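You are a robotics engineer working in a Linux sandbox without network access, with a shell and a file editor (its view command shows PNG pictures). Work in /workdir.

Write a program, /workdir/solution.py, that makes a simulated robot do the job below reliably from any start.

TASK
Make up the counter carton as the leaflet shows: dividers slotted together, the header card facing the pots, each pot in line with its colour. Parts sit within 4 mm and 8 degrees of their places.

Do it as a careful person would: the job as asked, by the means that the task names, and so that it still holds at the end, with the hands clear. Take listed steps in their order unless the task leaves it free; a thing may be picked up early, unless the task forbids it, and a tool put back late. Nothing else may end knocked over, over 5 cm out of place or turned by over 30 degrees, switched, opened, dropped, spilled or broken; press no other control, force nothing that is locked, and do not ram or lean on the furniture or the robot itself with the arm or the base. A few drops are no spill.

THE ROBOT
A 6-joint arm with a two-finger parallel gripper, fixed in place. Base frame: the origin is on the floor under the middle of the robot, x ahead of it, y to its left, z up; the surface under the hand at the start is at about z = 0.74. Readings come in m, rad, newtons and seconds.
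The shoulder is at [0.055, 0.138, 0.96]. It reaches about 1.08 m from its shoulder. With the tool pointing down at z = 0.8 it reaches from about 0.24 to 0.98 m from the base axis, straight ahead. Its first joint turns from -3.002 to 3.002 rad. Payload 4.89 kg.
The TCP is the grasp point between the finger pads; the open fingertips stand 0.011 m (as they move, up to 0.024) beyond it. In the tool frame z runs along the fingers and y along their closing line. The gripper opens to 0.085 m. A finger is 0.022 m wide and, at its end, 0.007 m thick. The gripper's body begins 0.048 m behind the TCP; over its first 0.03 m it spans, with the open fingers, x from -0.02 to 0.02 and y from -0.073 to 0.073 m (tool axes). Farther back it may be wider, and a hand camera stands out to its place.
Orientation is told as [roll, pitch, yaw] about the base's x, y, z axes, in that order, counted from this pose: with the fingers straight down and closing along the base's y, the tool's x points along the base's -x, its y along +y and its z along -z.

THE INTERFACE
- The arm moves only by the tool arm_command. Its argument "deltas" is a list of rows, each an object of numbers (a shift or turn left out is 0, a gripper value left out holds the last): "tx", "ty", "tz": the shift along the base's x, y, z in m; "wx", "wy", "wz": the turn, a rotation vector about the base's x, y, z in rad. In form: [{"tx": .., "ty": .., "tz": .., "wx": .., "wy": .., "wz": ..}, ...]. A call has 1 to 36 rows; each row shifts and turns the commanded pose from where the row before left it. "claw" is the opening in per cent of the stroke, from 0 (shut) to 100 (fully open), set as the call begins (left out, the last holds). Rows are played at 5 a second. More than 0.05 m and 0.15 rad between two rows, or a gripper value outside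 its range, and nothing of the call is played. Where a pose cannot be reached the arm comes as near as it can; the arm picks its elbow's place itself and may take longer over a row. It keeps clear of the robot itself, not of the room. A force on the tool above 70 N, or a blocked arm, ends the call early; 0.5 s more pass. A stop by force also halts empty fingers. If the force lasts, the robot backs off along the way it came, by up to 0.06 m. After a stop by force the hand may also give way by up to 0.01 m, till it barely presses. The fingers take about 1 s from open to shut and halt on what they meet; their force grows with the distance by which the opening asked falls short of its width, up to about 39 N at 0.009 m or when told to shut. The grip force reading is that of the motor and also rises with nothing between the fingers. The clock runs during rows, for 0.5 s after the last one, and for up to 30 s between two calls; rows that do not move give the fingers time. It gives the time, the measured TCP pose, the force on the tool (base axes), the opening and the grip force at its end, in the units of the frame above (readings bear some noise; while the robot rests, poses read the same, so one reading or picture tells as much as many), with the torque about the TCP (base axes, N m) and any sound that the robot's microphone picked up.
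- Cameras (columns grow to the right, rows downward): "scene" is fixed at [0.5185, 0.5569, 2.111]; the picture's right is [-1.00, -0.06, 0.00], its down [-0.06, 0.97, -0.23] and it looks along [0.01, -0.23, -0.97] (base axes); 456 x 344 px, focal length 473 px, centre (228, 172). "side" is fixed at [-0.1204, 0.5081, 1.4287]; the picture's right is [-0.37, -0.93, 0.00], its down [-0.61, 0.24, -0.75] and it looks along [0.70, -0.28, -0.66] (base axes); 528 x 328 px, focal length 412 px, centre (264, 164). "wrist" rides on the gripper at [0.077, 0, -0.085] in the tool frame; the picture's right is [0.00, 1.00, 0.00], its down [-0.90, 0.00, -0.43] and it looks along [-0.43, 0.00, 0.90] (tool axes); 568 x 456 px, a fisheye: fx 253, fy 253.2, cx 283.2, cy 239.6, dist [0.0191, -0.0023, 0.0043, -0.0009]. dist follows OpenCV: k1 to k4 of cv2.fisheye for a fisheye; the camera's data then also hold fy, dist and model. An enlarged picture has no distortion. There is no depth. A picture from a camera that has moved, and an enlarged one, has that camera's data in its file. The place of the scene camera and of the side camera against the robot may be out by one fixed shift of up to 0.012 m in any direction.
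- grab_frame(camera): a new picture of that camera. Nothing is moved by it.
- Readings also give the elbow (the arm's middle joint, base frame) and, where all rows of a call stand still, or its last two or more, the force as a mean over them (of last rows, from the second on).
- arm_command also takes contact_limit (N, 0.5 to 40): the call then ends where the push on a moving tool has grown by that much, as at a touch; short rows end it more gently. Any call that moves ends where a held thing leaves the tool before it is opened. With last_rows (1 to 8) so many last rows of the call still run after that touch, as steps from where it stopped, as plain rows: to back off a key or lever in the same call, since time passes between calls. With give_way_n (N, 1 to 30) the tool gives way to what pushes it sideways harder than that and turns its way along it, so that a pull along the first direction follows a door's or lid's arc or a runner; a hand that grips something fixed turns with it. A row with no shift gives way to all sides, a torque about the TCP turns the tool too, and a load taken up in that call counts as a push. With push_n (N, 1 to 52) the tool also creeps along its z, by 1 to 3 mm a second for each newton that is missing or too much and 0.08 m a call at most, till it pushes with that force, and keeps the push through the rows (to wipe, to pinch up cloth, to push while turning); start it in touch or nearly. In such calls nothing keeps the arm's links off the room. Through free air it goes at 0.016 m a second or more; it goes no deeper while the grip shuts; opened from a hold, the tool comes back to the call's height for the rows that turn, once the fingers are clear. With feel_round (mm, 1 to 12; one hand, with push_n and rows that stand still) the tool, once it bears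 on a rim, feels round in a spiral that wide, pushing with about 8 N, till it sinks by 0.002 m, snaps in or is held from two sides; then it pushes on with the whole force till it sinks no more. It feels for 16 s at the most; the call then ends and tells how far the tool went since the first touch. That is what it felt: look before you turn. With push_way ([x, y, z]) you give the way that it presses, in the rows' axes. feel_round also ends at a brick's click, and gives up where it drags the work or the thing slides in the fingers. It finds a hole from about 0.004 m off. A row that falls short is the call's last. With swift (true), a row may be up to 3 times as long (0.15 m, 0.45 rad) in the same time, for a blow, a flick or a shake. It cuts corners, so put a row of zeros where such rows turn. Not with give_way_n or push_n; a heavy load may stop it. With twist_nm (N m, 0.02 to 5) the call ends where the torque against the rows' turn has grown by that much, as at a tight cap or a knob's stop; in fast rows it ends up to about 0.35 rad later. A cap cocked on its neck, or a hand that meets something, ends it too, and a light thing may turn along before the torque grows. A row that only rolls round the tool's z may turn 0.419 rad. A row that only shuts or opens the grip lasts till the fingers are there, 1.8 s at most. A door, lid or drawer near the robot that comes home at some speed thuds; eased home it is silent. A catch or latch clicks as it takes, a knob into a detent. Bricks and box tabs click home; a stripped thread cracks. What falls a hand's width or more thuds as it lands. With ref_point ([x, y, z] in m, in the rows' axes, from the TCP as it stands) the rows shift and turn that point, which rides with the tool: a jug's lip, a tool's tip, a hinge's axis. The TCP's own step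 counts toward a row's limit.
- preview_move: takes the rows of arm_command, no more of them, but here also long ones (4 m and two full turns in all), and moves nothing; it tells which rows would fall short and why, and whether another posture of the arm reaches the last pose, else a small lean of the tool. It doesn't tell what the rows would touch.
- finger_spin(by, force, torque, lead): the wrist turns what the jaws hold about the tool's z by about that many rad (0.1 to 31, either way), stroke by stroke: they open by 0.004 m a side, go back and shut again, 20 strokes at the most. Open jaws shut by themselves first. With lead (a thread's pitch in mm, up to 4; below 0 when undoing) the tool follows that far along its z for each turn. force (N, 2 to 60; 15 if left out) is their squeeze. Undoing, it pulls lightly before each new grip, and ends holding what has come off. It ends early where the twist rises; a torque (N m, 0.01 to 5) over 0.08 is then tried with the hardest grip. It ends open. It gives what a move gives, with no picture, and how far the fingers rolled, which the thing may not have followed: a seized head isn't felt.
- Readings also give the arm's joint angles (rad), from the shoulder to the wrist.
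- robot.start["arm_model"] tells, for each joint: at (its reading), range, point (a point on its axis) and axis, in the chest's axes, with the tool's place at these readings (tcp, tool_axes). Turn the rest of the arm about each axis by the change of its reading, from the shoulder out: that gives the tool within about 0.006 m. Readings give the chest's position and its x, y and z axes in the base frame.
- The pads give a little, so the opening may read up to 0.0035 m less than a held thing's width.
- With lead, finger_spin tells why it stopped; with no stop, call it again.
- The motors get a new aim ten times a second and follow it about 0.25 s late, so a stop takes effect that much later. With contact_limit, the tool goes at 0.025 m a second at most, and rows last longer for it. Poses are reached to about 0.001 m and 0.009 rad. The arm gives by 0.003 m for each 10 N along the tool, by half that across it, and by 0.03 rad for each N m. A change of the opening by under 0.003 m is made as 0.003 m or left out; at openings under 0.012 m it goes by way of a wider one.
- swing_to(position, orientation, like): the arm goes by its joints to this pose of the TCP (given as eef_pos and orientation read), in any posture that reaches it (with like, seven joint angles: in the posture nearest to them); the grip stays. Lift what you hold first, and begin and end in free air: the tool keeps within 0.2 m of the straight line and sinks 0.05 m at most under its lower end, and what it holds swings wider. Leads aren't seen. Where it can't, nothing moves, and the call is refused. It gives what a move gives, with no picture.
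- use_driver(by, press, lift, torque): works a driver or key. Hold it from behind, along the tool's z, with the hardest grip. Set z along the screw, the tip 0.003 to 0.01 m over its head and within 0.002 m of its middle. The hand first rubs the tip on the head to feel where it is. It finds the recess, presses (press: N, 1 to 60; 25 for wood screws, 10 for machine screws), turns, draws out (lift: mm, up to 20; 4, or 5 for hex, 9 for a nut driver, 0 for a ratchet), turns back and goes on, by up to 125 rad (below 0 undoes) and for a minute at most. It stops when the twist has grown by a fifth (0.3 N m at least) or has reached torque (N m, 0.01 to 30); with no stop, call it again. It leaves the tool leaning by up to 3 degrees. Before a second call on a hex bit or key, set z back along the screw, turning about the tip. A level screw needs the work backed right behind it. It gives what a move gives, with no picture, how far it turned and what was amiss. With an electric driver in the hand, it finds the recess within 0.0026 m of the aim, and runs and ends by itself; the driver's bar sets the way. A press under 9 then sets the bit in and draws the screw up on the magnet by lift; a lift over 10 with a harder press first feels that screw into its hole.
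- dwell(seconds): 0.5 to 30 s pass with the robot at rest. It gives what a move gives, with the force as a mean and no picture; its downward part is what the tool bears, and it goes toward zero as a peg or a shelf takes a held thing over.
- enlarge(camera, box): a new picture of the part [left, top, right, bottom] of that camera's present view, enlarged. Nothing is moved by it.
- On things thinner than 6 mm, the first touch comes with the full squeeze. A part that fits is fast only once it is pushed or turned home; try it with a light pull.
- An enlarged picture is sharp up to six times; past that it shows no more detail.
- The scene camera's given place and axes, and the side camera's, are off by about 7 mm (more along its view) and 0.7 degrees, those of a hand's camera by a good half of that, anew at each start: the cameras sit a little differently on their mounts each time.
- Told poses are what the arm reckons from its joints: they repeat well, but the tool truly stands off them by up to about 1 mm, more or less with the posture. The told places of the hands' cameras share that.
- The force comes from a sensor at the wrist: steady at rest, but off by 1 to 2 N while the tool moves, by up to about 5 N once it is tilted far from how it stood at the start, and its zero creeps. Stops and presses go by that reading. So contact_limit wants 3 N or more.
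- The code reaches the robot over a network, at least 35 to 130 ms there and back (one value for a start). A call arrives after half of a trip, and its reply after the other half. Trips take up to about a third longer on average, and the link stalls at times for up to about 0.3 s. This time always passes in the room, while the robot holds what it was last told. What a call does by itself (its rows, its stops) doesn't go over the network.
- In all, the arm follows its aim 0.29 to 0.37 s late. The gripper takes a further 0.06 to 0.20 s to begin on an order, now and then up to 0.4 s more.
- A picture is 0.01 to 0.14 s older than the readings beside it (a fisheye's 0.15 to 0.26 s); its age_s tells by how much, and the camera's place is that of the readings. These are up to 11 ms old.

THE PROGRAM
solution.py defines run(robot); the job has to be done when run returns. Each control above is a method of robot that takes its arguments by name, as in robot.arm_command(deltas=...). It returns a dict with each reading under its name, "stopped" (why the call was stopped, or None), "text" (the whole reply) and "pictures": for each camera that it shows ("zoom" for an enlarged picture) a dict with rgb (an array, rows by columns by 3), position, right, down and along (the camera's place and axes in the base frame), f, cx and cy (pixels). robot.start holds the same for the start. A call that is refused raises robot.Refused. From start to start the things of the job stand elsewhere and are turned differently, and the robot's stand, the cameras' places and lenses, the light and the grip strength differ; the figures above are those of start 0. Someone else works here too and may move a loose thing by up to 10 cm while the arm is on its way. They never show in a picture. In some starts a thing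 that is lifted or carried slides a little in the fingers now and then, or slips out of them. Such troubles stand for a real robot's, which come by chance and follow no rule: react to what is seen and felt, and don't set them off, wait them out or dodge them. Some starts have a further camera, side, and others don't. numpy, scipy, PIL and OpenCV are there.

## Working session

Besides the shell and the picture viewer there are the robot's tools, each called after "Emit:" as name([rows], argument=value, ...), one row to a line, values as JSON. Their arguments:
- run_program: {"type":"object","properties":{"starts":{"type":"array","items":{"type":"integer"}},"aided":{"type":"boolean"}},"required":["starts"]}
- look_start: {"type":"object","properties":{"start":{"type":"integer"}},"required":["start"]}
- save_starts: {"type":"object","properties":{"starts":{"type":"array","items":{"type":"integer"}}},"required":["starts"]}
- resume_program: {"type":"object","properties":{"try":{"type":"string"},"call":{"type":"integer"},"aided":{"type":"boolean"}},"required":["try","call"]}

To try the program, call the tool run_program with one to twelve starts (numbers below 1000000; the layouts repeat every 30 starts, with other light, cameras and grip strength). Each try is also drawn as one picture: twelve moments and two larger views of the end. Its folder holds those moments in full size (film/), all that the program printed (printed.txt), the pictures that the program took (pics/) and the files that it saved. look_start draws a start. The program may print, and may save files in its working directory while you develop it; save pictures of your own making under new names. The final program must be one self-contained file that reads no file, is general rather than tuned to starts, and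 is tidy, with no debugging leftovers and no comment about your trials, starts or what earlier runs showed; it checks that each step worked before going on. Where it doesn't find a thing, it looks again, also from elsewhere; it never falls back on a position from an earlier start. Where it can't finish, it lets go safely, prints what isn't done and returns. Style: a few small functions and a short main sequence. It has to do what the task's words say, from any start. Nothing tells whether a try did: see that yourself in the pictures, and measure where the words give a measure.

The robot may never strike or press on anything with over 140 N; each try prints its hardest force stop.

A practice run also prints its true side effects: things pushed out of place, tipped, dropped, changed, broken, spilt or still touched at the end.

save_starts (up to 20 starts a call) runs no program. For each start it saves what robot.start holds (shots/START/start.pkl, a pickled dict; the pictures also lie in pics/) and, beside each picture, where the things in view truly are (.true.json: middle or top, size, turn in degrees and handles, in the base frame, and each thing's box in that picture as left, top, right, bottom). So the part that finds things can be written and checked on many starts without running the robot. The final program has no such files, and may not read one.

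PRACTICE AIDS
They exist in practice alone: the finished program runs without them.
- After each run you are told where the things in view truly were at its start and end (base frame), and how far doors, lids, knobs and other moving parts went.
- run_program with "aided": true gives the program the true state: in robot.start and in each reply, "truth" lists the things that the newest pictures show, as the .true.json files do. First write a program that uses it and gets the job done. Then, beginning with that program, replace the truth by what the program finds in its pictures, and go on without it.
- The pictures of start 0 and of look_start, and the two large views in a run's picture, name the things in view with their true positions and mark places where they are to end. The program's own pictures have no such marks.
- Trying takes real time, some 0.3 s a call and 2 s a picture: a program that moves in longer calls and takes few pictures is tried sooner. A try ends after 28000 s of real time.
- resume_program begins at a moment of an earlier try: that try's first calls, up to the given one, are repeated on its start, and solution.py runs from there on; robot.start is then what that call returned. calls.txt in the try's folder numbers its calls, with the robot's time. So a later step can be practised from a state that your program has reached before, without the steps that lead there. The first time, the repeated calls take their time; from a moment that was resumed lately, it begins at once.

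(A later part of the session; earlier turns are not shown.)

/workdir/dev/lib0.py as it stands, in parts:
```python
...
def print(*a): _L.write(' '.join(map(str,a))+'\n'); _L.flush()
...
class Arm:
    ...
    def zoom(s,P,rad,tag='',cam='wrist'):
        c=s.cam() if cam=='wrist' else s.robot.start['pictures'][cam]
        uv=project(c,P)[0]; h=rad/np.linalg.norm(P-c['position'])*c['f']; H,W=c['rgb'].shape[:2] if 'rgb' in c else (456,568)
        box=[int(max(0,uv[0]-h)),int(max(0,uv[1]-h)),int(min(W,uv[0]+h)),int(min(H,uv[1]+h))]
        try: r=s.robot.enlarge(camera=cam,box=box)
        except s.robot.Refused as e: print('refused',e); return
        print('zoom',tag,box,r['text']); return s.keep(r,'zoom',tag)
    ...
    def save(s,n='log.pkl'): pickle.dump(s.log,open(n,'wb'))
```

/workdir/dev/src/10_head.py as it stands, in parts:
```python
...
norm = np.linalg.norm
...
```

Emit:
run_program(starts=[206,200,217,205,223,221,226,229,212,208])

```text
start 206: the program ran to its end; ended at 1425 s after 706 calls; force stops 0; side effects: none; picture: runs/034_start206/film.png
truly, at the start (base frame, m): long divider middle [0.569, 0.407, 0.768], turned -135.0 degrees; short divider middle [0.605, 0.371, 0.768], turned -135.0 degrees; long divider middle [0.499, 0.477, 0.768], turned -135.0 degrees; short divider middle [0.534, 0.442, 0.768], turned -135.0 degrees; red bolt pot middle [0.871, 0.076, 0.779], turned -168.0 degrees; red bolt pot middle [1.034, 0.122, 0.779], turned -159.0 degrees; red bolt pot middle [0.644, 0.128, 0.779], turned 90.0 degrees; blue nut pot middle [0.899, -0.017, 0.779], turned -61.0 degrees; blue nut pot middle [0.795, 0.156, 0.779], turned -81.0 degrees; blue nut pot middle [0.977, -0.094, 0.758], turned -132.0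 degrees; yellow washer pot middle [1.097, 0.025, 0.758], turned -132.0 degrees; yellow washer pot middle [0.924, 0.251, 0.779], turned -161.0 degrees; yellow washer pot middle [0.803, -0.019, 0.779], turned 153.0 degrees; header card middle [0.461, 0.515, 0.811], turned 45.0 degrees
truly, at the end (base frame, m): long divider middle [0.745, 0.3, 0.772], turned 135.0 degrees; short divider middle [0.748, 0.263, 0.772], turned -135.0 degrees; long divider middle [0.711, 0.266, 0.772], turned 135.0 degrees; short divider middle [0.709, 0.303, 0.772], turned -135.0 degrees; red bolt pot middle [0.691, 0.323, 0.783], turned -138.0 degrees; red bolt pot middle [0.657, 0.289, 0.783], turned -136.0 degrees; red bolt pot middle [0.723, 0.356, 0.783], turned 120.0 degrees; blue nut pot middle [0.729, 0.282, 0.783], turned -148.0 degrees; blue nut pot middle [0.762, 0.317, 0.783], turned -51.0 degrees; blue nut pot middle [0.696, 0.249, 0.783], turned -104.0 degrees; yellow washer pot middle [0.735, 0.211, 0.783], turned 22.0 degrees; yellow washer pot middle [0.801, 0.278, 0.783], turned -148.0 degrees; yellow washer pot middle [0.769, 0.244, 0.783], turned 168.0 degrees; header card middle [0.781, 0.335, 0.815], turned -45.0 degrees; counter carton middle [0.731, 0.285, 0.774], turned -45.0 degrees; carton kit board middle [0.697, 0.251, 0.754], turned -45.0 degrees
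The carton is made up.

start 200: the program ran to its end; ended at 1173 s after 587 calls; force stops 0; side effects: none; picture: runs/034_start200/film.png
truly, at the start (base frame, m): long divider middle [0.534, 0.513, 0.768], turned -135.0 degrees; short divider middle [0.569, 0.477, 0.768], turned -135.0 degrees; long divider middle [0.463, 0.583, 0.768], turned -135.0 degrees; short divider middle [0.499, 0.548, 0.768], turned -135.0 degrees; red bolt pot middle [0.904, -0.026, 0.758], turned -135.0 degrees; red bolt pot middle [0.885, 0.107, 0.779], turned 83.0 degrees; red bolt pot middle [0.799, -0.006, 0.779], turned 146.0 degrees; blue nut pot middle [0.645, 0.238, 0.779], turned -101.0 degrees; blue nut pot middle [0.823, 0.231, 0.779], turned 74.0 degrees; blue nut pot middle [0.856, 0.17, 0.779], turned -160.0 degrees; yellow washer pot middle [0.846, 0.346, 0.779], turned 38.0 degrees; yellow washer pot middle [1.018, 0.306, 0.758], turned -46.0 degrees; yellow washer pot middle [0.69, 0.15, 0.779], turned -129.0 degrees; header card middle [0.426, 0.621, 0.811], turned 45.0 degrees; carton kit board middle [0.661, 0.357, 0.754], turned -45.0 degrees; counter carton middle [0.696, 0.391, 0.774], turned -45.0 degrees
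truly, at the end (base frame, m): long divider middle [0.71, 0.406, 0.772], turned 135.0 degrees; short divider middle [0.713, 0.371, 0.772], turned -135.0 degrees; long divider middle [0.677, 0.373, 0.772], turned 135.0 degrees; short divider middle [0.674, 0.409, 0.772], turned -135.0 degrees; red bolt pot middle [0.622, 0.395, 0.783], turned 120.0 degrees; red bolt pot middle [0.688, 0.462, 0.783], turned 130.0 degrees; red bolt pot middle [0.655, 0.429, 0.783], turned 163.0 degrees; blue nut pot middle [0.727, 0.423, 0.783], turned -83.0 degrees; blue nut pot middle [0.694, 0.389, 0.783], turned -180.0 degrees; blue nut pot middle [0.66, 0.356, 0.783], turned -150.0 degrees; yellow washer pot middle [0.766, 0.384, 0.783], turned 50.0 degrees; yellow washer pot middle [0.7, 0.317, 0.783], turned 150.0 degrees; yellow washer pot middle [0.734, 0.351, 0.783], turned -123.0 degrees; header card middle [0.745, 0.442, 0.815], turned -45.0 degrees; counter carton middle [0.696, 0.392, 0.774], turned -45.0 degrees; carton kit board middle [0.661, 0.357, 0.754], turned -45.0 degrees
The carton is made up.

start 217: the program ran to its end; ended at 969 s after 513 calls; force stops 0; side effects: none; picture: runs/034_start217/film.png
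truly, at the start (base frame, m): long divider middle [0.534, 0.513, 0.768], turned -135.0 degrees; short divider middle [0.569, 0.477, 0.768], turned -135.0 degrees; long divider middle [0.463, 0.583, 0.768], turned -135.0 degrees; short divider middle [0.499, 0.548, 0.768], turned -135.0 degrees; red bolt pot middle [0.643, 0.285, 0.779], turned -141.0 degrees; red bolt pot middle [0.81, -0.001, 0.779], turned -71.0 degrees; red bolt pot middle [0.998, 0.329, 0.759], turned -46.0 degrees; blue nut pot middle [0.556, 0.254, 0.779], turned -10.0 degrees; blue nut pot middle [0.822, 0.249, 0.779], turned -29.0 degrees; blue nut pot middle [0.721, 0.152, 0.779], turned -7.0 degrees; yellow washer pot middle [0.991, 0.148, 0.779], turned -153.0 degrees; yellow washer pot middle [0.749, 0.062, 0.779], turned 88.0 degrees; yellow washer pot middle [0.896, 0.076, 0.779], turned 163.0 degrees; header card middle [0.426, 0.621, 0.811], turned 45.0 degrees
truly, at the end (base frame, m): long divider middle [0.71, 0.407, 0.772], turned 135.0 degrees; short divider middle [0.713, 0.37, 0.772], turned -135.0 degrees; long divider middle [0.677, 0.373, 0.772], turned 135.0 degrees; short divider middle [0.673, 0.409, 0.772], turned -135.0 degrees; red bolt pot middle [0.688, 0.462, 0.783], turned -144.0 degrees; red bolt pot middle [0.621, 0.395, 0.783], turned -26.0 degrees; red bolt pot middle [0.655, 0.428, 0.783], turned 150.0 degrees; blue nut pot middle [0.694, 0.39, 0.783], turned -22.0 degrees; blue nut pot middle [0.728, 0.424, 0.783], turned -11.0 degrees; blue nut pot middle [0.66, 0.356, 0.783], turned 53.0 degrees; yellow washer pot middle [0.7, 0.318, 0.783], turned -144.0 degrees; yellow washer pot middle [0.767, 0.385, 0.783], turned 157.0 degrees; yellow washer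 pot middle [0.733, 0.351, 0.783], turned 172.0 degrees; header card middle [0.745, 0.441, 0.815], turned -45.0 degrees; counter carton middle [0.696, 0.392, 0.774], turned -45.0 degrees; carton kit board middle [0.661, 0.357, 0.754], turned -45.0 degrees
The carton is made up.

start 205: the program ran to its end; ended at 930 s after 500 calls; force stops 0; side effects: none; picture: runs/034_start205/film.png
truly, at the start (base frame, m): long divider middle [0.534, 0.371, 0.768], turned -135.0 degrees; short divider middle [0.569, 0.336, 0.768], turned -135.0 degrees; long divider middle [0.463, 0.442, 0.768], turned -135.0 degrees; short divider middle [0.499, 0.407, 0.768], turned -135.0 degrees; red bolt pot middle [0.797, 0.155, 0.779], turned 6.0 degrees; red bolt pot middle [0.855, 0.25, 0.779], turned -66.0 degrees; red bolt pot middle [0.741, -0.074, 0.779], turned 118.0 degrees; blue nut pot middle [0.81, -0.13, 0.779], turned 145.0 degrees; blue nut pot middle [0.596, 0.163, 0.779], turned -176.0 degrees; blue nut pot middle [0.991, 0.115, 0.779], turned -138.0 degrees; yellow washer pot middle [0.682, 0.02, 0.779], turned 85.0 degrees; yellow washer pot middle [0.89, -0.008, 0.779], turned 96.0 degrees; yellow washer pot middle [1.052, -0.021, 0.758], turned -131.0 degrees; header card middle [0.426, 0.479, 0.811], turned 45.0 degrees
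truly, at the end (base frame, m): long divider middle [0.71, 0.264, 0.772], turned 135.0 degrees; short divider middle [0.713, 0.228, 0.772], turned -135.0 degrees; long divider middle [0.677, 0.231, 0.772], turned 135.0 degrees; short divider middle [0.674, 0.267, 0.772], turned -135.0 degrees; red bolt pot middle [0.654, 0.287, 0.783], turned 34.0 degrees; red bolt pot middle [0.687, 0.319, 0.783], turned -45.0 degrees; red bolt pot middle [0.621, 0.254, 0.783], turned 160.0 degrees; blue nut pot middle [0.66, 0.215, 0.783], turned -172.0 degrees; blue nut pot middle [0.727, 0.281, 0.783], turned -152.0 degrees; blue nut pot middle [0.692, 0.248, 0.783], turned -130.0 degrees; yellow washer pot middle [0.767, 0.242, 0.783], turned 124.0 degrees; yellow washer pot middle [0.733, 0.209, 0.783], turned 108.0 degrees; yellow washer pot middle [0.7, 0.176, 0.783], turned 11.0 degrees; header card middle [0.745, 0.3, 0.815], turned -45.0 degrees; counter carton middle [0.696, 0.25, 0.774], turned -45.0 degrees; carton kit board middle [0.661, 0.216, 0.754], turned -45.0 degrees
The carton is made up.

start 223: the program ran to its end; ended at 946 s after 496 calls; force stops 0; side effects: none; picture: runs/034_start223/film.png
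truly, at the start (base frame, m): long divider middle [0.534, 0.371, 0.768], turned -135.0 degrees; short divider middle [0.569, 0.336, 0.768], turned -135.0 degrees; long divider middle [0.463, 0.442, 0.768], turned -135.0 degrees; short divider middle [0.499, 0.407, 0.768], turned -135.0 degrees; red bolt pot middle [0.707, -0.044, 0.779], turned -38.0 degrees; red bolt pot middle [0.863, 0.221, 0.779], turned -127.0 degrees; red bolt pot middle [0.625, 0.091, 0.779], turned 60.0 degrees; blue nut pot middle [0.812, -0.136, 0.779], turned -140.0 degrees; blue nut pot middle [1.011, 0.173, 0.758], turned 134.0 degrees; blue nut pot middle [0.772, -0.008, 0.779], turned 100.0 degrees; yellow washer pot middle [0.895, -0.095, 0.779], turned 102.0 degrees; yellow washer pot middle [1.048, -0.029, 0.758], turned 48.0 degrees; yellow washer pot middle [0.712, 0.071, 0.779], turned -14.0 degrees; header card middle [0.426, 0.479, 0.811], turned 45.0 degrees; counter carton middle [0.696, 0.25, 0.774], turned -45.0 degrees; carton kit board middle [0.661, 0.216, 0.754], turned -45.0 degrees
truly, at the end (base frame, m): long divider middle [0.71, 0.264, 0.772], turned 135.0 degrees; short divider middle [0.713, 0.227, 0.772], turned -135.0 degrees; long divider middle [0.677, 0.23, 0.772], turned 135.0 degrees; short divider middle [0.674, 0.267, 0.772], turned -135.0 degrees; red bolt pot middle [0.622, 0.253, 0.783], turned 7.0 degrees; red bolt pot middle [0.688, 0.32, 0.783], turned -107.0 degrees; red bolt pot middle [0.655, 0.287, 0.783], turned 93.0 degrees; blue nut pot middle [0.661, 0.215, 0.783], turned -92.0 degrees; blue nut pot middle [0.693, 0.248, 0.783], turned 133.0 degrees; blue nut pot middle [0.726, 0.28, 0.783], turned 175.0 degrees; yellow washer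 pot middle [0.733, 0.209, 0.783], turned 122.0 degrees; yellow washer pot middle [0.699, 0.176, 0.783], turned 175.0 degrees; yellow washer pot middle [0.767, 0.243, 0.783], turned 15.0 degrees; header card middle [0.746, 0.299, 0.815], turned -45.0 degrees; counter carton middle [0.696, 0.25, 0.774], turned -45.0 degrees; carton kit board middle [0.661, 0.216, 0.754], turned -45.0 degrees
The carton is made up.

start 221: the program ran to its end; ended at 1005 s after 546 calls; force stops 0; side effects: none; picture: runs/034_start221/film.png
truly, at the start (base frame, m): long divider middle [0.569, 0.336, 0.768], turned -135.0 degrees; short divider middle [0.605, 0.301, 0.768], turned -135.0 degrees; long divider middle [0.499, 0.407, 0.768], turned -135.0 degrees; short divider middle [0.534, 0.371, 0.768], turned -135.0 degrees; red bolt pot middle [0.939, -0.197, 0.758], turned 45.0 degrees; red bolt pot middle [0.794, -0.129, 0.779], turned 24.0 degrees; red bolt pot middle [0.718, -0.057, 0.779], turned 151.0 degrees; blue nut pot middle [0.928, -0.068, 0.779], turned 122.0 degrees; blue nut pot middle [1.042, -0.001, 0.779], turned -171.0 degrees; blue nut pot middle [0.692, 0.011, 0.779], turned 78.0 degrees; yellow washer pot middle [0.834, 0.07, 0.779], turned -57.0 degrees; yellow washer pot middle [0.603, 0.146, 0.779], turned 97.0 degrees; yellow washer pot middle [1.033, 0.152, 0.759], turned 125.0 degrees; header card middle [0.461, 0.444, 0.811], turned 45.0 degrees; carton kit board middle [0.697, 0.18, 0.754], turned -45.0 degrees
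truly, at the end (base frame, m): long divider middle [0.746, 0.228, 0.772], turned 135.0 degrees; short divider middle [0.749, 0.192, 0.772], turned -135.0 degrees; long divider middle [0.712, 0.195, 0.772], turned 135.0 degrees; short divider middle [0.71, 0.231, 0.772], turned -135.0 degrees; red bolt pot middle [0.657, 0.218, 0.783], turned 90.0 degrees; red bolt pot middle [0.69, 0.251, 0.783], turned 69.0 degrees; red bolt pot middle [0.723, 0.285, 0.783], turned -158.0 degrees; blue nut pot middle [0.73, 0.212, 0.783], turned 143.0 degrees; blue nut pot middle [0.695, 0.179, 0.783], turned -170.0 degrees; blue nut pot middle [0.762, 0.245, 0.783], turned 152.0 degrees; yellow washer pot middle [0.802, 0.206, 0.783], turned -25.0 degrees; yellow washer pot middle [0.769, 0.173, 0.783], turned 103.0 degrees; yellow washer pot middle [0.735, 0.14, 0.783], turned 84.0 degrees; header card middle [0.781, 0.264, 0.815], turned -45.0 degrees; counter carton middle [0.731, 0.215, 0.774], turned -45.0 degrees; carton kit board middle [0.697, 0.18, 0.754], turned -45.0 degrees
The carton is made up.

start 226: the program ran to its end; ended at 959 s after 528 calls; force stops 0; side effects: none; picture: runs/034_start226/film.png
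truly, at the start (base frame, m): long divider middle [0.499, 0.477, 0.768], turned -135.0 degrees; short divider middle [0.534, 0.442, 0.768], turned -135.0 degrees; long divider middle [0.428, 0.548, 0.768], turned -135.0 degrees; short divider middle [0.463, 0.513, 0.768], turned -135.0 degrees; red bolt pot middle [0.593, 0.152, 0.779], turned -92.0 degrees; red bolt pot middle [0.839, 0.094, 0.779], turned -45.0 degrees; red bolt pot middle [0.725, 0.048, 0.779], turned 129.0 degrees; blue nut pot middle [0.844, 0.327, 0.779], turned -106.0 degrees; blue nut pot middle [1.031, 0.111, 0.759], turned -132.0 degrees; blue nut pot middle [0.986, 0.269, 0.758], turned -45.0 degrees; yellow washer pot middle [0.638, 0.1, 0.779], turned 31.0 degrees; yellow washer pot middle [0.776, 0.283, 0.779], turned -137.0 degrees; yellow washer pot middle [0.911, 0.071, 0.779], turned 105.0 degrees; header card middle [0.39, 0.585, 0.811], turned 45.0 degrees; carton kit board middle [0.626, 0.322, 0.754], turned -45.0 degrees; counter carton middle [0.66, 0.356, 0.774], turned -45.0 degrees
truly, at the end (base frame, m): long divider middle [0.675, 0.37, 0.772], turned 135.0 degrees; short divider middle [0.677, 0.334, 0.772], turned -135.0 degrees; long divider middle [0.641, 0.337, 0.772], turned 135.0 degrees; short divider middle [0.638, 0.373, 0.772], turned -135.0 degrees; red bolt pot middle [0.652, 0.428, 0.783], turned -59.0 degrees; red bolt pot middle [0.586, 0.361, 0.783], turned -9.0 degrees; red bolt pot middle [0.62, 0.394, 0.783], turned 158.0 degrees; blue nut pot middle [0.69, 0.387, 0.783], turned -58.0 degrees; blue nut pot middle [0.625, 0.321, 0.783], turned 48.0 degrees; blue nut pot middle [0.659, 0.354, 0.783], turned 55.0 degrees; yellow washer pot middle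 [0.697, 0.315, 0.783], turned 40.0 degrees; yellow washer pot middle [0.729, 0.348, 0.783], turned -122.0 degrees; yellow washer pot middle [0.664, 0.281, 0.783], turned 117.0 degrees; header card middle [0.71, 0.406, 0.815], turned -45.0 degrees; counter carton middle [0.661, 0.356, 0.774], turned -45.0 degrees; carton kit board middle [0.626, 0.322, 0.754], turned -45.0 degrees
The carton is made up.

start 229: the program ran to its end; ended at 1019 s after 526 calls; force stops 0; side effects: none; picture: runs/034_start229/film.png
truly, at the start (base frame, m): long divider middle [0.392, 0.442, 0.768], turned -135.0 degrees; short divider middle [0.428, 0.407, 0.768], turned -135.0 degrees; long divider middle [0.322, 0.513, 0.768], turned -135.0 degrees; short divider middle [0.357, 0.477, 0.768], turned -135.0 degrees; red bolt pot middle [0.884, 0.234, 0.759], turned -50.0 degrees; red bolt pot middle [0.85, 0.103, 0.779], turned -70.0 degrees; red bolt pot middle [0.447, 0.221, 0.779], turned 125.0 degrees; blue nut pot middle [0.752, 0.083, 0.779], turned -77.0 degrees; blue nut pot middle [0.684, 0.11, 0.779], turned 67.0 degrees; blue nut pot middle [0.564, 0.068, 0.779], turned -4.0 degrees; yellow washer pot middle [0.542, 0.139, 0.779], turned 170.0 degrees; yellow washer pot middle [0.593, -0.013, 0.779], turned -24.0 degrees; yellow washer pot middle [0.783, -0.083, 0.759], turned 44.0 degrees; header card middle [0.284, 0.55, 0.811], turned 45.0 degrees; carton kit board middle [0.52, 0.286, 0.754], turned -45.0 degrees; counter carton middle [0.554, 0.321, 0.774], turned -45.0 degrees
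truly, at the end (base frame, m): long divider middle [0.569, 0.335, 0.772], turned 135.0 degrees; short divider middle [0.571, 0.299, 0.772], turned -135.0 degrees; long divider middle [0.535, 0.302, 0.772], turned 135.0 degrees; short divider middle [0.532, 0.338, 0.772], turned -135.0 degrees; red bolt pot middle [0.513, 0.357, 0.783], turned 17.0 degrees; red bolt pot middle [0.481, 0.324, 0.783], turned -43.0 degrees; red bolt pot middle [0.547, 0.391, 0.783], turned 143.0 degrees; blue nut pot middle [0.518, 0.284, 0.783], turned -44.0 degrees; blue nut pot middle [0.585, 0.352, 0.783], turned -41.0 degrees; blue nut pot middle [0.552, 0.319, 0.783], turned 20.0 degrees; yellow washer pot middle [0.625, 0.313, 0.783], turned -166.0 degrees; yellow washer pot middle [0.59, 0.28, 0.783], turned -3.0 degrees; yellow washer pot middle [0.558, 0.246, 0.783], turned 126.0 degrees; header card middle [0.604, 0.371, 0.815], turned -45.0 degrees; counter carton middle [0.555, 0.321, 0.774], turned -45.0 degrees; carton kit board middle [0.52, 0.286, 0.754], turned -45.0 degrees
The carton is made up.

start 212: the program ran to its end; ended at 867 s after 454 calls; force stops 0; side effects: none; picture: runs/034_start212/film.png
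truly, at the start (base frame, m): long divider middle [0.605, 0.371, 0.768], turned -135.0 degrees; short divider middle [0.64, 0.336, 0.768], turned -135.0 degrees; long divider middle [0.534, 0.442, 0.768], turned -135.0 degrees; short divider middle [0.569, 0.407, 0.768], turned -135.0 degrees; red bolt pot middle [0.643, 0.148, 0.779], turned -10.0 degrees; red bolt pot middle [0.948, 0.105, 0.779], turned -108.0 degrees; red bolt pot middle [0.718, 0.119, 0.779], turned -32.0 degrees; blue nut pot middle [0.784, 0.006, 0.779], turned -163.0 degrees; blue nut pot middle [0.712, 0.03, 0.779], turned -107.0 degrees; blue nut pot middle [0.823, -0.089, 0.779], turned -78.0 degrees; yellow washer pot middle [0.916, 0.223, 0.779], turned 41.0 degrees; yellow washer pot middle [0.864, -0.147, 0.779], turned -105.0 degrees; yellow washer pot middle [0.998, -0.149, 0.759], turned -137.0 degrees; header card middle [0.496, 0.479, 0.811], turned 45.0 degrees
truly, at the end (base frame, m): long divider middle [0.781, 0.265, 0.772], turned 135.0 degrees; short divider middle [0.783, 0.229, 0.772], turned -135.0 degrees; long divider middle [0.748, 0.231, 0.772], turned 135.0 degrees; short divider middle [0.745, 0.267, 0.772], turned -135.0 degrees; red bolt pot middle [0.726, 0.287, 0.783], turned 14.0 degrees; red bolt pot middle [0.692, 0.254, 0.783], turned -78.0 degrees; red bolt pot middle [0.759, 0.32, 0.783], turned -6.0 degrees; blue nut pot middle [0.764, 0.248, 0.783], turned -70.0 degrees; blue nut pot middle [0.798, 0.281, 0.783], turned -33.0 degrees; blue nut pot middle [0.731, 0.215, 0.783], turned -3.0 degrees; yellow washer pot middle [0.836, 0.243, 0.783], turned 101.0 degrees; yellow washer pot middle [0.805, 0.209, 0.783], turned -80.0 degrees; yellow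 washer pot middle [0.77, 0.175, 0.783], turned -118.0 degrees; header card middle [0.816, 0.3, 0.815], turned -45.0 degrees; counter carton middle [0.767, 0.25, 0.774], turned -45.0 degrees; carton kit board middle [0.732, 0.216, 0.754], turned -45.0 degrees
The carton is made up.

start 208: the program ran to its end; ended at 831 s after 433 calls; force stops 0; side effects: none; picture: runs/034_start208/film.png
truly, at the start (base frame, m): long divider middle [0.569, 0.336, 0.768], turned -135.0 degrees; short divider middle [0.605, 0.301, 0.768], turned -135.0 degrees; long divider middle [0.499, 0.407, 0.768], turned -135.0 degrees; short divider middle [0.534, 0.371, 0.768], turned -135.0 degrees; red bolt pot middle [0.688, -0.015, 0.779], turned 56.0 degrees; red bolt pot middle [0.802, 0.088, 0.779], turned -5.0 degrees; red bolt pot middle [0.499, 0.219, 0.779], turned -169.0 degrees; blue nut pot middle [0.867, 0.242, 0.779], turned -141.0 degrees; blue nut pot middle [0.654, 0.037, 0.779], turned 145.0 degrees; blue nut pot middle [0.808, -0.144, 0.779], turned 115.0 degrees; yellow washer pot middle [1.037, 0.062, 0.779], turned -152.0 degrees; yellow washer pot middle [0.572, 0.125, 0.779], turned -150.0 degrees; yellow washer pot middle [0.924, 0.179, 0.779], turned -66.0 degrees; header card middle [0.461, 0.444, 0.811], turned 45.0 degrees; carton kit board middle [0.697, 0.18, 0.754], turned -45.0 degrees; counter carton middle [0.731, 0.215, 0.774], turned -45.0 degrees
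truly, at the end (base frame, m): long divider middle [0.745, 0.228, 0.772], turned 135.0 degrees; short divider middle [0.748, 0.193, 0.772], turned -135.0 degrees; long divider middle [0.712, 0.195, 0.772], turned 135.0 degrees; short divider middle [0.709, 0.231, 0.772], turned -135.0 degrees; red bolt pot middle [0.657, 0.218, 0.783], turned 101.0 degrees; red bolt pot middle [0.724, 0.285, 0.783], turned 28.0 degrees; red bolt pot middle [0.69, 0.252, 0.783], turned -151.0 degrees; blue nut pot middle [0.762, 0.246, 0.783], turned -93.0 degrees; blue nut pot middle [0.729, 0.212, 0.783], turned 159.0 degrees; blue nut pot middle [0.696, 0.179, 0.783], turned 160.0 degrees; yellow washer pot middle [0.735, 0.14, 0.783], turned -162.0 degrees; yellow washer pot middle [0.768, 0.173, 0.783], turned -141.0 degrees; yellow washer pot middle [0.801, 0.208, 0.783], turned -42.0 degrees; header card middle [0.781, 0.264, 0.815], turned -45.0 degrees; counter carton middle [0.731, 0.215, 0.774], turned -45.0 degrees; carton kit board middle [0.697, 0.18, 0.754], turned -45.0 degrees
The carton is made up.
```

```bash
cd /workdir; ls runs/034_start206 runs/034_start206/film; head -c 600 runs/034_start206/calls.txt; echo; for d in runs/034_*; do echo $d $(grep -ciE "left the tool" $d/calls.txt) $(grep -ci "thud" $d/calls.txt); done; cat runs/034_start206/printed.txt | head -5 | cut -c1-300
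```

```text
runs/034_start206:
calls.txt
film
film.png
pics
printed.txt
solution.py

runs/034_start206/film:
00_0s.png
01_42s.png
02_86s.png
03_147s.png
04_213s.png
05_332s.png
06_465s.png
07_684s.png
08_805s.png
09_1001s.png
10_1177s.png
11_1425s.png
1 0.1 s grab_frame
2 0.2 s grab_frame
3 0.3 s grab_frame
4 0.5 s grab_frame
5 5.7 s arm_command
6 5.8 s enlarge
7 9.0 s arm_command
8 9.1 s enlarge
9 11.1 s arm_command
10 11.2 s enlarge
11 14.5 s arm_command
12 14.6 s enlarge
13 16.6 s arm_command
14 16.7 s enlarge
15 20.3 s arm_command
16 20.4 s enlarge
17 22.4 s arm_command
18 22.5 s enlarge
19 26.1 s arm_command
20 26.3 s enlarge
21 30.5 s arm_command
22 30.6 s enlarge
23 33.4 s arm_command
24 33.5 s enlarge
25 35.7 s arm_command
26 35.9 s enlarge
27 39.1 s arm_command
28 39.2 s enlarge
29 41.5 s arm_command
30 41.6 s enlarge
31 43.6 s arm
runs/034_start200 0 0
runs/034_start205 0 0
runs/034_start206 0 0
runs/034_start208 0 0
runs/034_start212 0 0
runs/034_start217 0 0
runs/034_start221 0 0
runs/034_start223 0 0
runs/034_start226 0 0
runs/034_start229 0 0
The carton is made up.
```

View /workdir/runs/034_start206/film.png

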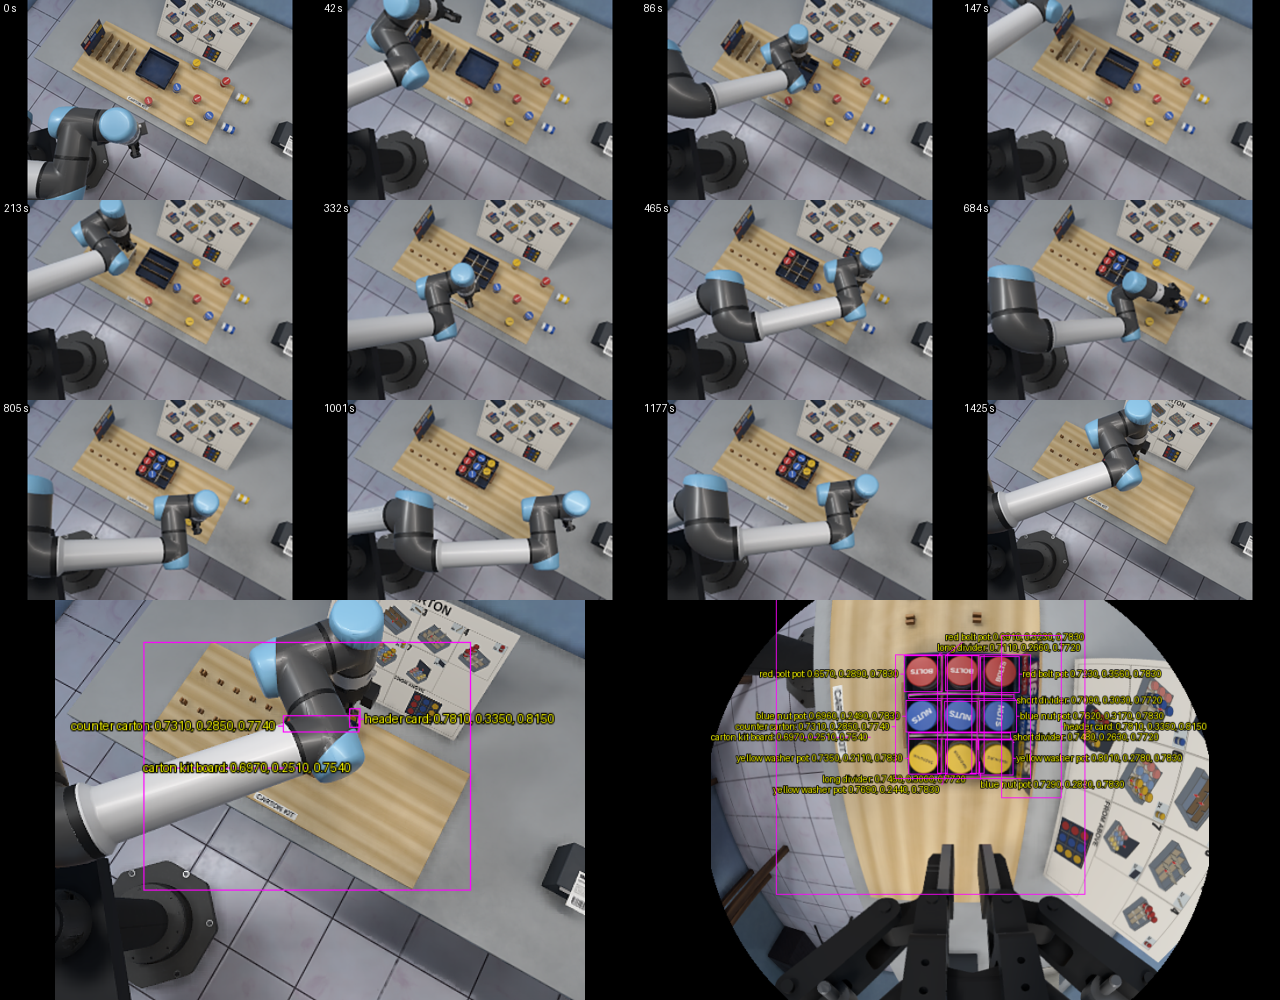

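```bash
cd /workdir/dev; cat > meas.py <<'E'
import numpy as np,sys
# order: long short long short r r r b b b y y y header carton
def check(name,txt):
    v=np.array(txt.split(),float).reshape(-1,2); c=v[-1]; R=np.array([[1,-1],[1,1]])/2**.5
    p=(v[:-1]-c)@R.T+(0,3.5)
    goals=[[(0,23.5),(0,-23.5)],[(27.5,0),(-27.5,0)]]*2+[[(x,y) for y in(-47,0,47)] for x in(-55,0,55) for _ in range(3)]+[[(0,74)]]
    e=[min(np.linalg.norm(np.array(g)-q,axis=1)) for q,g in zip(p,goals)]
    used={(tuple(g[int(np.argmin(np.linalg.norm(np.array(g)-q,axis=1)))])) for q,g in zip(p,goals)}
    print(name,'dividers %.1f pots %.1f header %.1f distinct places %d'%(max(e[:4]),max(e[4:13]),e[13],len(used)))
for line in sys.stdin:
    if line.strip(): check(*line.split(':'))
E
python meas.py <<'E'
206: 745 300 748 263 711 266 709 303 691 323 657 289 723 356 729 282 762 317 696 249 735 211 801 278 769 244 781 335 731 285
200: 710 406 713 371 677 373 674 409 622 395 688 462 655 429 727 423 694 389 660 356 766 384 700 317 734 351 745 442 696 392
217: 710 407 713 370 677 373 673 409 688 462 621 395 655 428 694 390 728 424 660 356 700 318 767 385 733 351 745 441 696 392
205: 710 264 713 228 677 231 674 267 654 287 687 319 621 254 660 215 727 281 692 248 767 242 733 209 700 176 745 300 696 250
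223: 710 264 713 227 677 230 674 267 622 253 688 320 655 287 661 215 693 248 726 280 733 209 699 176 767 243 746 299 696 250
221: 746 228 749 192 712 195 710 231 657 218 690 251 723 285 730 212 695 179 762 245 802 206 769 173 735 140 781 264 731 215
226: 675 370 677 334 641 337 638 373 652 428 586 361 620 394 690 387 625 321 659 354 697 315 729 348 664 281 710 406 661 356
229: 569 335 571 299 535 302 532 338 513 357 481 324 547 391 518 284 585 352 552 319 625 313 590 280 558 246 604 371 555 321
212: 781 265 783 229 748 231 745 267 726 287 692 254 759 320 764 248 798 281 731 215 836 243 805 209 770 175 816 300 767 250
208: 745 228 748 193 712 195 709 231 657 218 724 285 690 252 762 246 729 212 696 179 735 140 768 173 801 208 781 264 731 215
E
python - <<'E'
from PIL import Image
import glob
ds=sorted(glob.glob('/workdir/runs/034_*'))
W=Image.new('RGB',(5*380,2*380))
for k,d in enumerate(ds):
    ps=sorted(glob.glob(d+'/pics/*zoom.png'))
    im=Image.open(ps[-2]).convert('RGB'); im.thumbnail((378,378)); W.paste(im,(380*(k%5),380*(k//5)))
W.save('/tmp/ends.png')
E
```

```text
206 dividers 1.0 pots 2.1 header 0.2 distinct places 14
200 dividers 0.9 pots 1.6 header 0.9 distinct places 14
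217 dividers 1.1 pots 1.8 header 1.2 distinct places 14
205 dividers 0.2 pots 1.6 header 0.9 distinct places 14
223 dividers 1.1 pots 1.8 header 0.9 distinct places 14
221 dividers 1.5 pots 1.7 header 0.9 distinct places 14
226 dividers 1.1 pots 2.5 header 0.9 distinct places 14
229 dividers 1.1 pots 1.8 header 0.9 distinct places 14
212 dividers 1.3 pots 1.6 header 0.9 distinct places 14
208 dividers 1.2 pots 1.2 header 0.9 distinct places 14
```

View /tmp/ends.png

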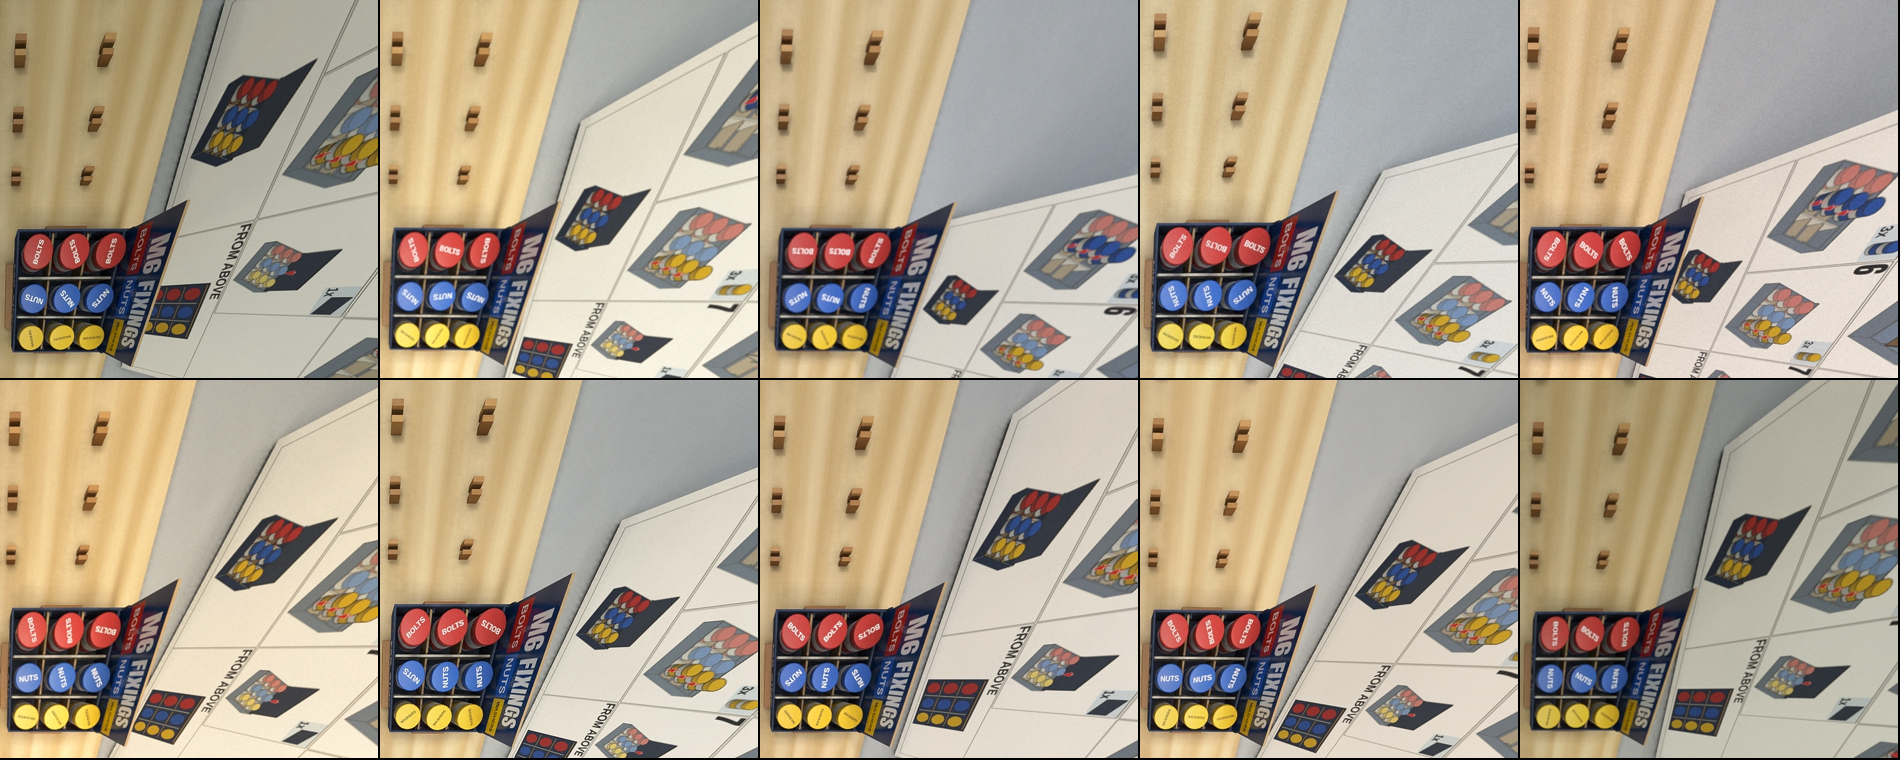

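```bash
cd /workdir; grep -H "left the" runs/024_*/log.txt runs/029_*/log.txt runs/030_*/log.txt | cut -c1-150; cat dev/rep.py; cat dev/hook.py
```

```text
runs/024_start26/log.txt:     #363 {} [293.2 -24.1  92.4] F [-1.9, 2.4, -1.9] gap 0.0296 stopped in row 7: the held thing left the tool; the commande 
runs/024_start41/log.txt:     #525 {} [137.6 -88.7 161.3] F [1.1, -1.4, -0.3] gap 0.03 stopped in row 5: the held thing left the tool; the commande ['
runs/024_start56/log.txt:     #200 {} [ 34.7 -12.  161.9] F [0.1, -0.3, 0.4] gap 0.03 stopped in row 6: the held thing left the tool; the commande 
runs/024_start56/log.txt:     #611 {} [416.5  73.1  83. ] F [-0.9, 0.5, 0.2] gap 0.0295 stopped in row 7: the held thing left the tool; the commande 
runs/024_start56/log.txt:     #652 {} [401.7  86.6  83.3] F [-1.1, 1.3, 1.0] gap 0.0305 stopped in row 6: the held thing left the tool; the commande 
runs/024_start56/log.txt:     #698 {} [ 298.4 -161.5  161.8] F [-0.5, 2.4, 0.9] gap 0.03 stopped in row 21: the held thing left the tool; the command 
runs/029_start42/log.txt:     #214 {} [ 385.6 -131.7  123.1] F [-0.6, 0.3, -1.0] gap 0.03 stopped in row 6: the held thing left the tool; the commande
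runs/029_start44/log.txt:     #177 {} [  94.1 -155.2  160.8] F [-0.3, 0.1, 0.2] gap 0.03 stopped in row 3: the held thing left the tool; the commande 
runs/030_start49/log.txt:     #210 {} [294.3 158.7 160.9] F [-0.5, 0.6, 0.1] gap 0.0296 stopped in row 4: the held thing left the tool; the commande 
runs/030_start51/log.txt:     #133 {} [-149.6  -24.6   93.6] F [0.7, 0.1, -1.5] gap 0.0 stopped in row 6: the held thing left the tool; the commande 
runs/030_start51/log.txt:     #337 {} [  90.9 -109.2  161.2] F [0.2, 0.2, -0.4] gap 0.0297 stopped in row 5: the held thing left the tool; the command
runs/030_start55/log.txt:     #148 {} [-249.7  -25.6   88.8] F [0.4, -0.3, 0.0] gap 0.0 stopped in row 5: the held thing left the tool; the commande 
runs/030_start55/log.txt:     #363 {} [ 180.  -116.1  161.2] F [0.1, -0.7, 0.7] gap 0.0301 stopped in row 5: the held thing left the tool; the command
runs/030_start57/log.txt:     #325 {} [ 187.4 -116.6  124.1] F [-0.3, 0.1, -0.3] gap 0.0304 stopped in row 6: the held thing left the tool; the comman
import sys,re,glob,numpy as np
for r in sys.argv[1:]:
    T=open(r+'/log.txt').read().split('\n'); print('==',r,T[-2],'picks',sum('> pick_pot' in l for l in T))
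    tries=[];ins=False;cur=''
    for l in T:
        if '> insert_card' in l: tries.append(0); ins=True
        elif 'insert_card' in l: ins=False
        elif ins and 'contact_limit' in l: tries[-1]+=1
        if l.startswith(' > '): cur=l[3:60]
        if 'left the' in l or l.startswith(' ! ') or 'heard' in l or 'seated (False' in l or 'seated False' in l or ('stopped in' in l and 'contact_limit' not in l): print('   ',cur,'|',re.sub(r' F \[.*?\]','',l.strip())[:130])
    print('    probes',tries)


# ================= dev hook
import pickle as _pk, time as _t, traceback as _tb
_LOG=[]; _F=open('log.txt','w'); _S={'r':None,'truth':None}
np.set_printoptions(precision=2,suppress=True,linewidth=200)
def _p(*a): _F.write(' '.join(map(str,a))+'\n'); _F.flush()
class _Proxy:
    def __init__(s,r): s.r=r; s.start=r.start; s.Refused=r.Refused; s.n=0; _S['r']=r.start; _S['truth']=r.start.get('truth'); _S['p']=s
    def __getattr__(s,name):
        def f(**kw):
            r=getattr(s.r,name)(**kw); s.n+=1; _S['truth']=r.get('truth') or _S['truth']
            if 'eef_pos' in r: _S['r']=r
            q=_S['r']
            for k,pic in (r.get('pictures') or {}).items():
                _LOG.append(dict(tag='/'.join(_STK),cam=k,n=s.n,pic=pic,pos=q['eef_pos'],ori=q['orientation'],gap=q['finger_gap'],truth=r.get('truth'))); _p('  '*len(_STK),f'#{s.n} pic{len(_LOG)-1}',k)
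            if name=='arm_command' and (r['stopped'] or 'claw' in kw or 'contact_limit' in kw or 'sound' in r['text'] or 'heard' in r['text'] or 'out of reach' in r['text']):
                _p('  '*len(_STK),f'#{s.n}',{k:round(v,1) for k,v in kw.items() if k!='deltas'},_loc(1000*np.array(r['eef_pos'])),'F',r['wrist_force'],'gap',r['finger_gap'],str(r['stopped'])[:60],[l for l in r['text'].split('\n') if 'out of reach' in l or 'sound' in l or 'heard' in l] or '')
            return r
        return f
def _loc(p):
    c=_S.get('C'); return np.round(apply(inverse(c),p) if c is not None else p,1)
def _fmt(x):
    if isinstance(x,np.ndarray) and x.shape==(4,4):
        l=inverse(_S['C'])@x if 'C' in _S and x[2,3]>400 else x
        return f'<{np.round(place_of(l),1)} {np.round(turn_of(l)/DEG,1)}>'
    if isinstance(x,Card): return x.name
    if isinstance(x,np.integer): return str(x)
    if isinstance(x,Pot):
        l=inverse(_S['C'])@x.pose; T=[t for t in _S['truth'] or [] if x.colour in t['name']]
        t=min(T,key=lambda t:norm(1000*np.array(t['centre'])-place_of(x.pose))) if T else None
        e=f" err{np.round(place_of(l)-_loc(1000*np.array(t['centre'])))} t{t['tilt']}" if t else ''
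        return f'{x.colour}{np.round(place_of(l),1)} tilt{angle_between(axis_of(l),Z)/DEG:.0f} s{x.score:.2f}{e}'
    if isinstance(x,(list,tuple)): return '('+', '.join(filter(None,map(_fmt,x)))+')'
    if isinstance(x,(float,np.floating)): return f'{x:.2f}'
    if isinstance(x,(str,int,bool,np.bool_)) or x is None or (isinstance(x,np.ndarray) and x.size<8): return str(x)
    return ''
_STK=[]
def DBG(*a): _p("  "*len(_STK),"dbg",_fmt(a))
def _wrap(n):
    f=globals()[n]
    def g(*a,**k):
        _p('  '*len(_STK),'>',n,_fmt(a),'#%d'%_S['p'].n); _STK.append(n); t=_t.process_time()
        try: r=f(*a,**k)
        except Exception as e: _STK.pop(); _p('  '*len(_STK),'!',n,repr(e)); raise
        _STK.pop()
        if n=='calibrate':
            U=np.array([1,-1,0])/2**.5; V=np.array([1,1,0])/2**.5; B=place_of(r)
            _S['C']=pose((round((B@U-15)/50)*50+15)*U+(round((B@V-65)/50)*50+65)*V+749*Z,-45*DEG*Z); _S['cal']=(r,a[0].mount,_S['C'])
        _p('  '*len(_STK),'<',n,_fmt(r),f'{_t.process_time()-t:.1f}s')
        if n in('inspect','survey'):
            for q in a[1].pots:
                if q.colour and (n=='survey' or apart(q,a[2])<110): _p('  '*len(_STK),'    =',_fmt(q))
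        if n=='find_fallen':
            _LOG[-1]['drop']=(a[2].name,[(f,c.name) for f,c in a[1].cards],a[3],r,[tuple(p) for p in a[1].pots])
            m=apply(r,-a[2].height/2*Z); t=min([t for t in _S['truth'] or [] if a[2].name in t['name']],key=lambda t:norm(1000*np.array(t['centre'])-m),default=None)
            _p('  '*len(_STK),'FOUND',a[2].name,_loc(m),round(angle_between(axis_of(r),Z)/DEG),t and ('err',np.round(_loc(m)-_loc(1000*np.array(t['centre']))).tolist(),t['tilt']))
        for c in a:
            if isinstance(c,Card): _p('  '*len(_STK),'  true',[(_loc(1000*np.array(t['centre'])).tolist(),t['yaw'],t['tilt']) for t in _S['truth'] or [] if c.name in t['name'] or 'counter' in t['name']])
        return r
    globals()[n]=g
for _n in 'calibrate find_leaflet measure_carton find_card grip_card insert_card card_seated pack_card slide_header inspect survey pick_pot put_pot held_pot plan_grasp plan_rest lower_pot refit move_pot find_fallen plan_pinch plan_nudge plan_stand nudge_card scoop_card right_card recover_card'.split():
    if _n in globals(): _wrap(_n)
STEPS=tuple((s[0],globals()[s[1].__name__])+s[2:] for s in STEPS)
_run=run
def run(robot):
    try: _run(_Proxy(robot))
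    except Exception: print(_tb.format_exc()[-200:]); _p(_tb.format_exc())
    finally: _p('clock',_S['r']['clock']); _pk.dump(dict(log=_LOG,cal=_S.get('cal')),open('log.pkl','wb'))
```

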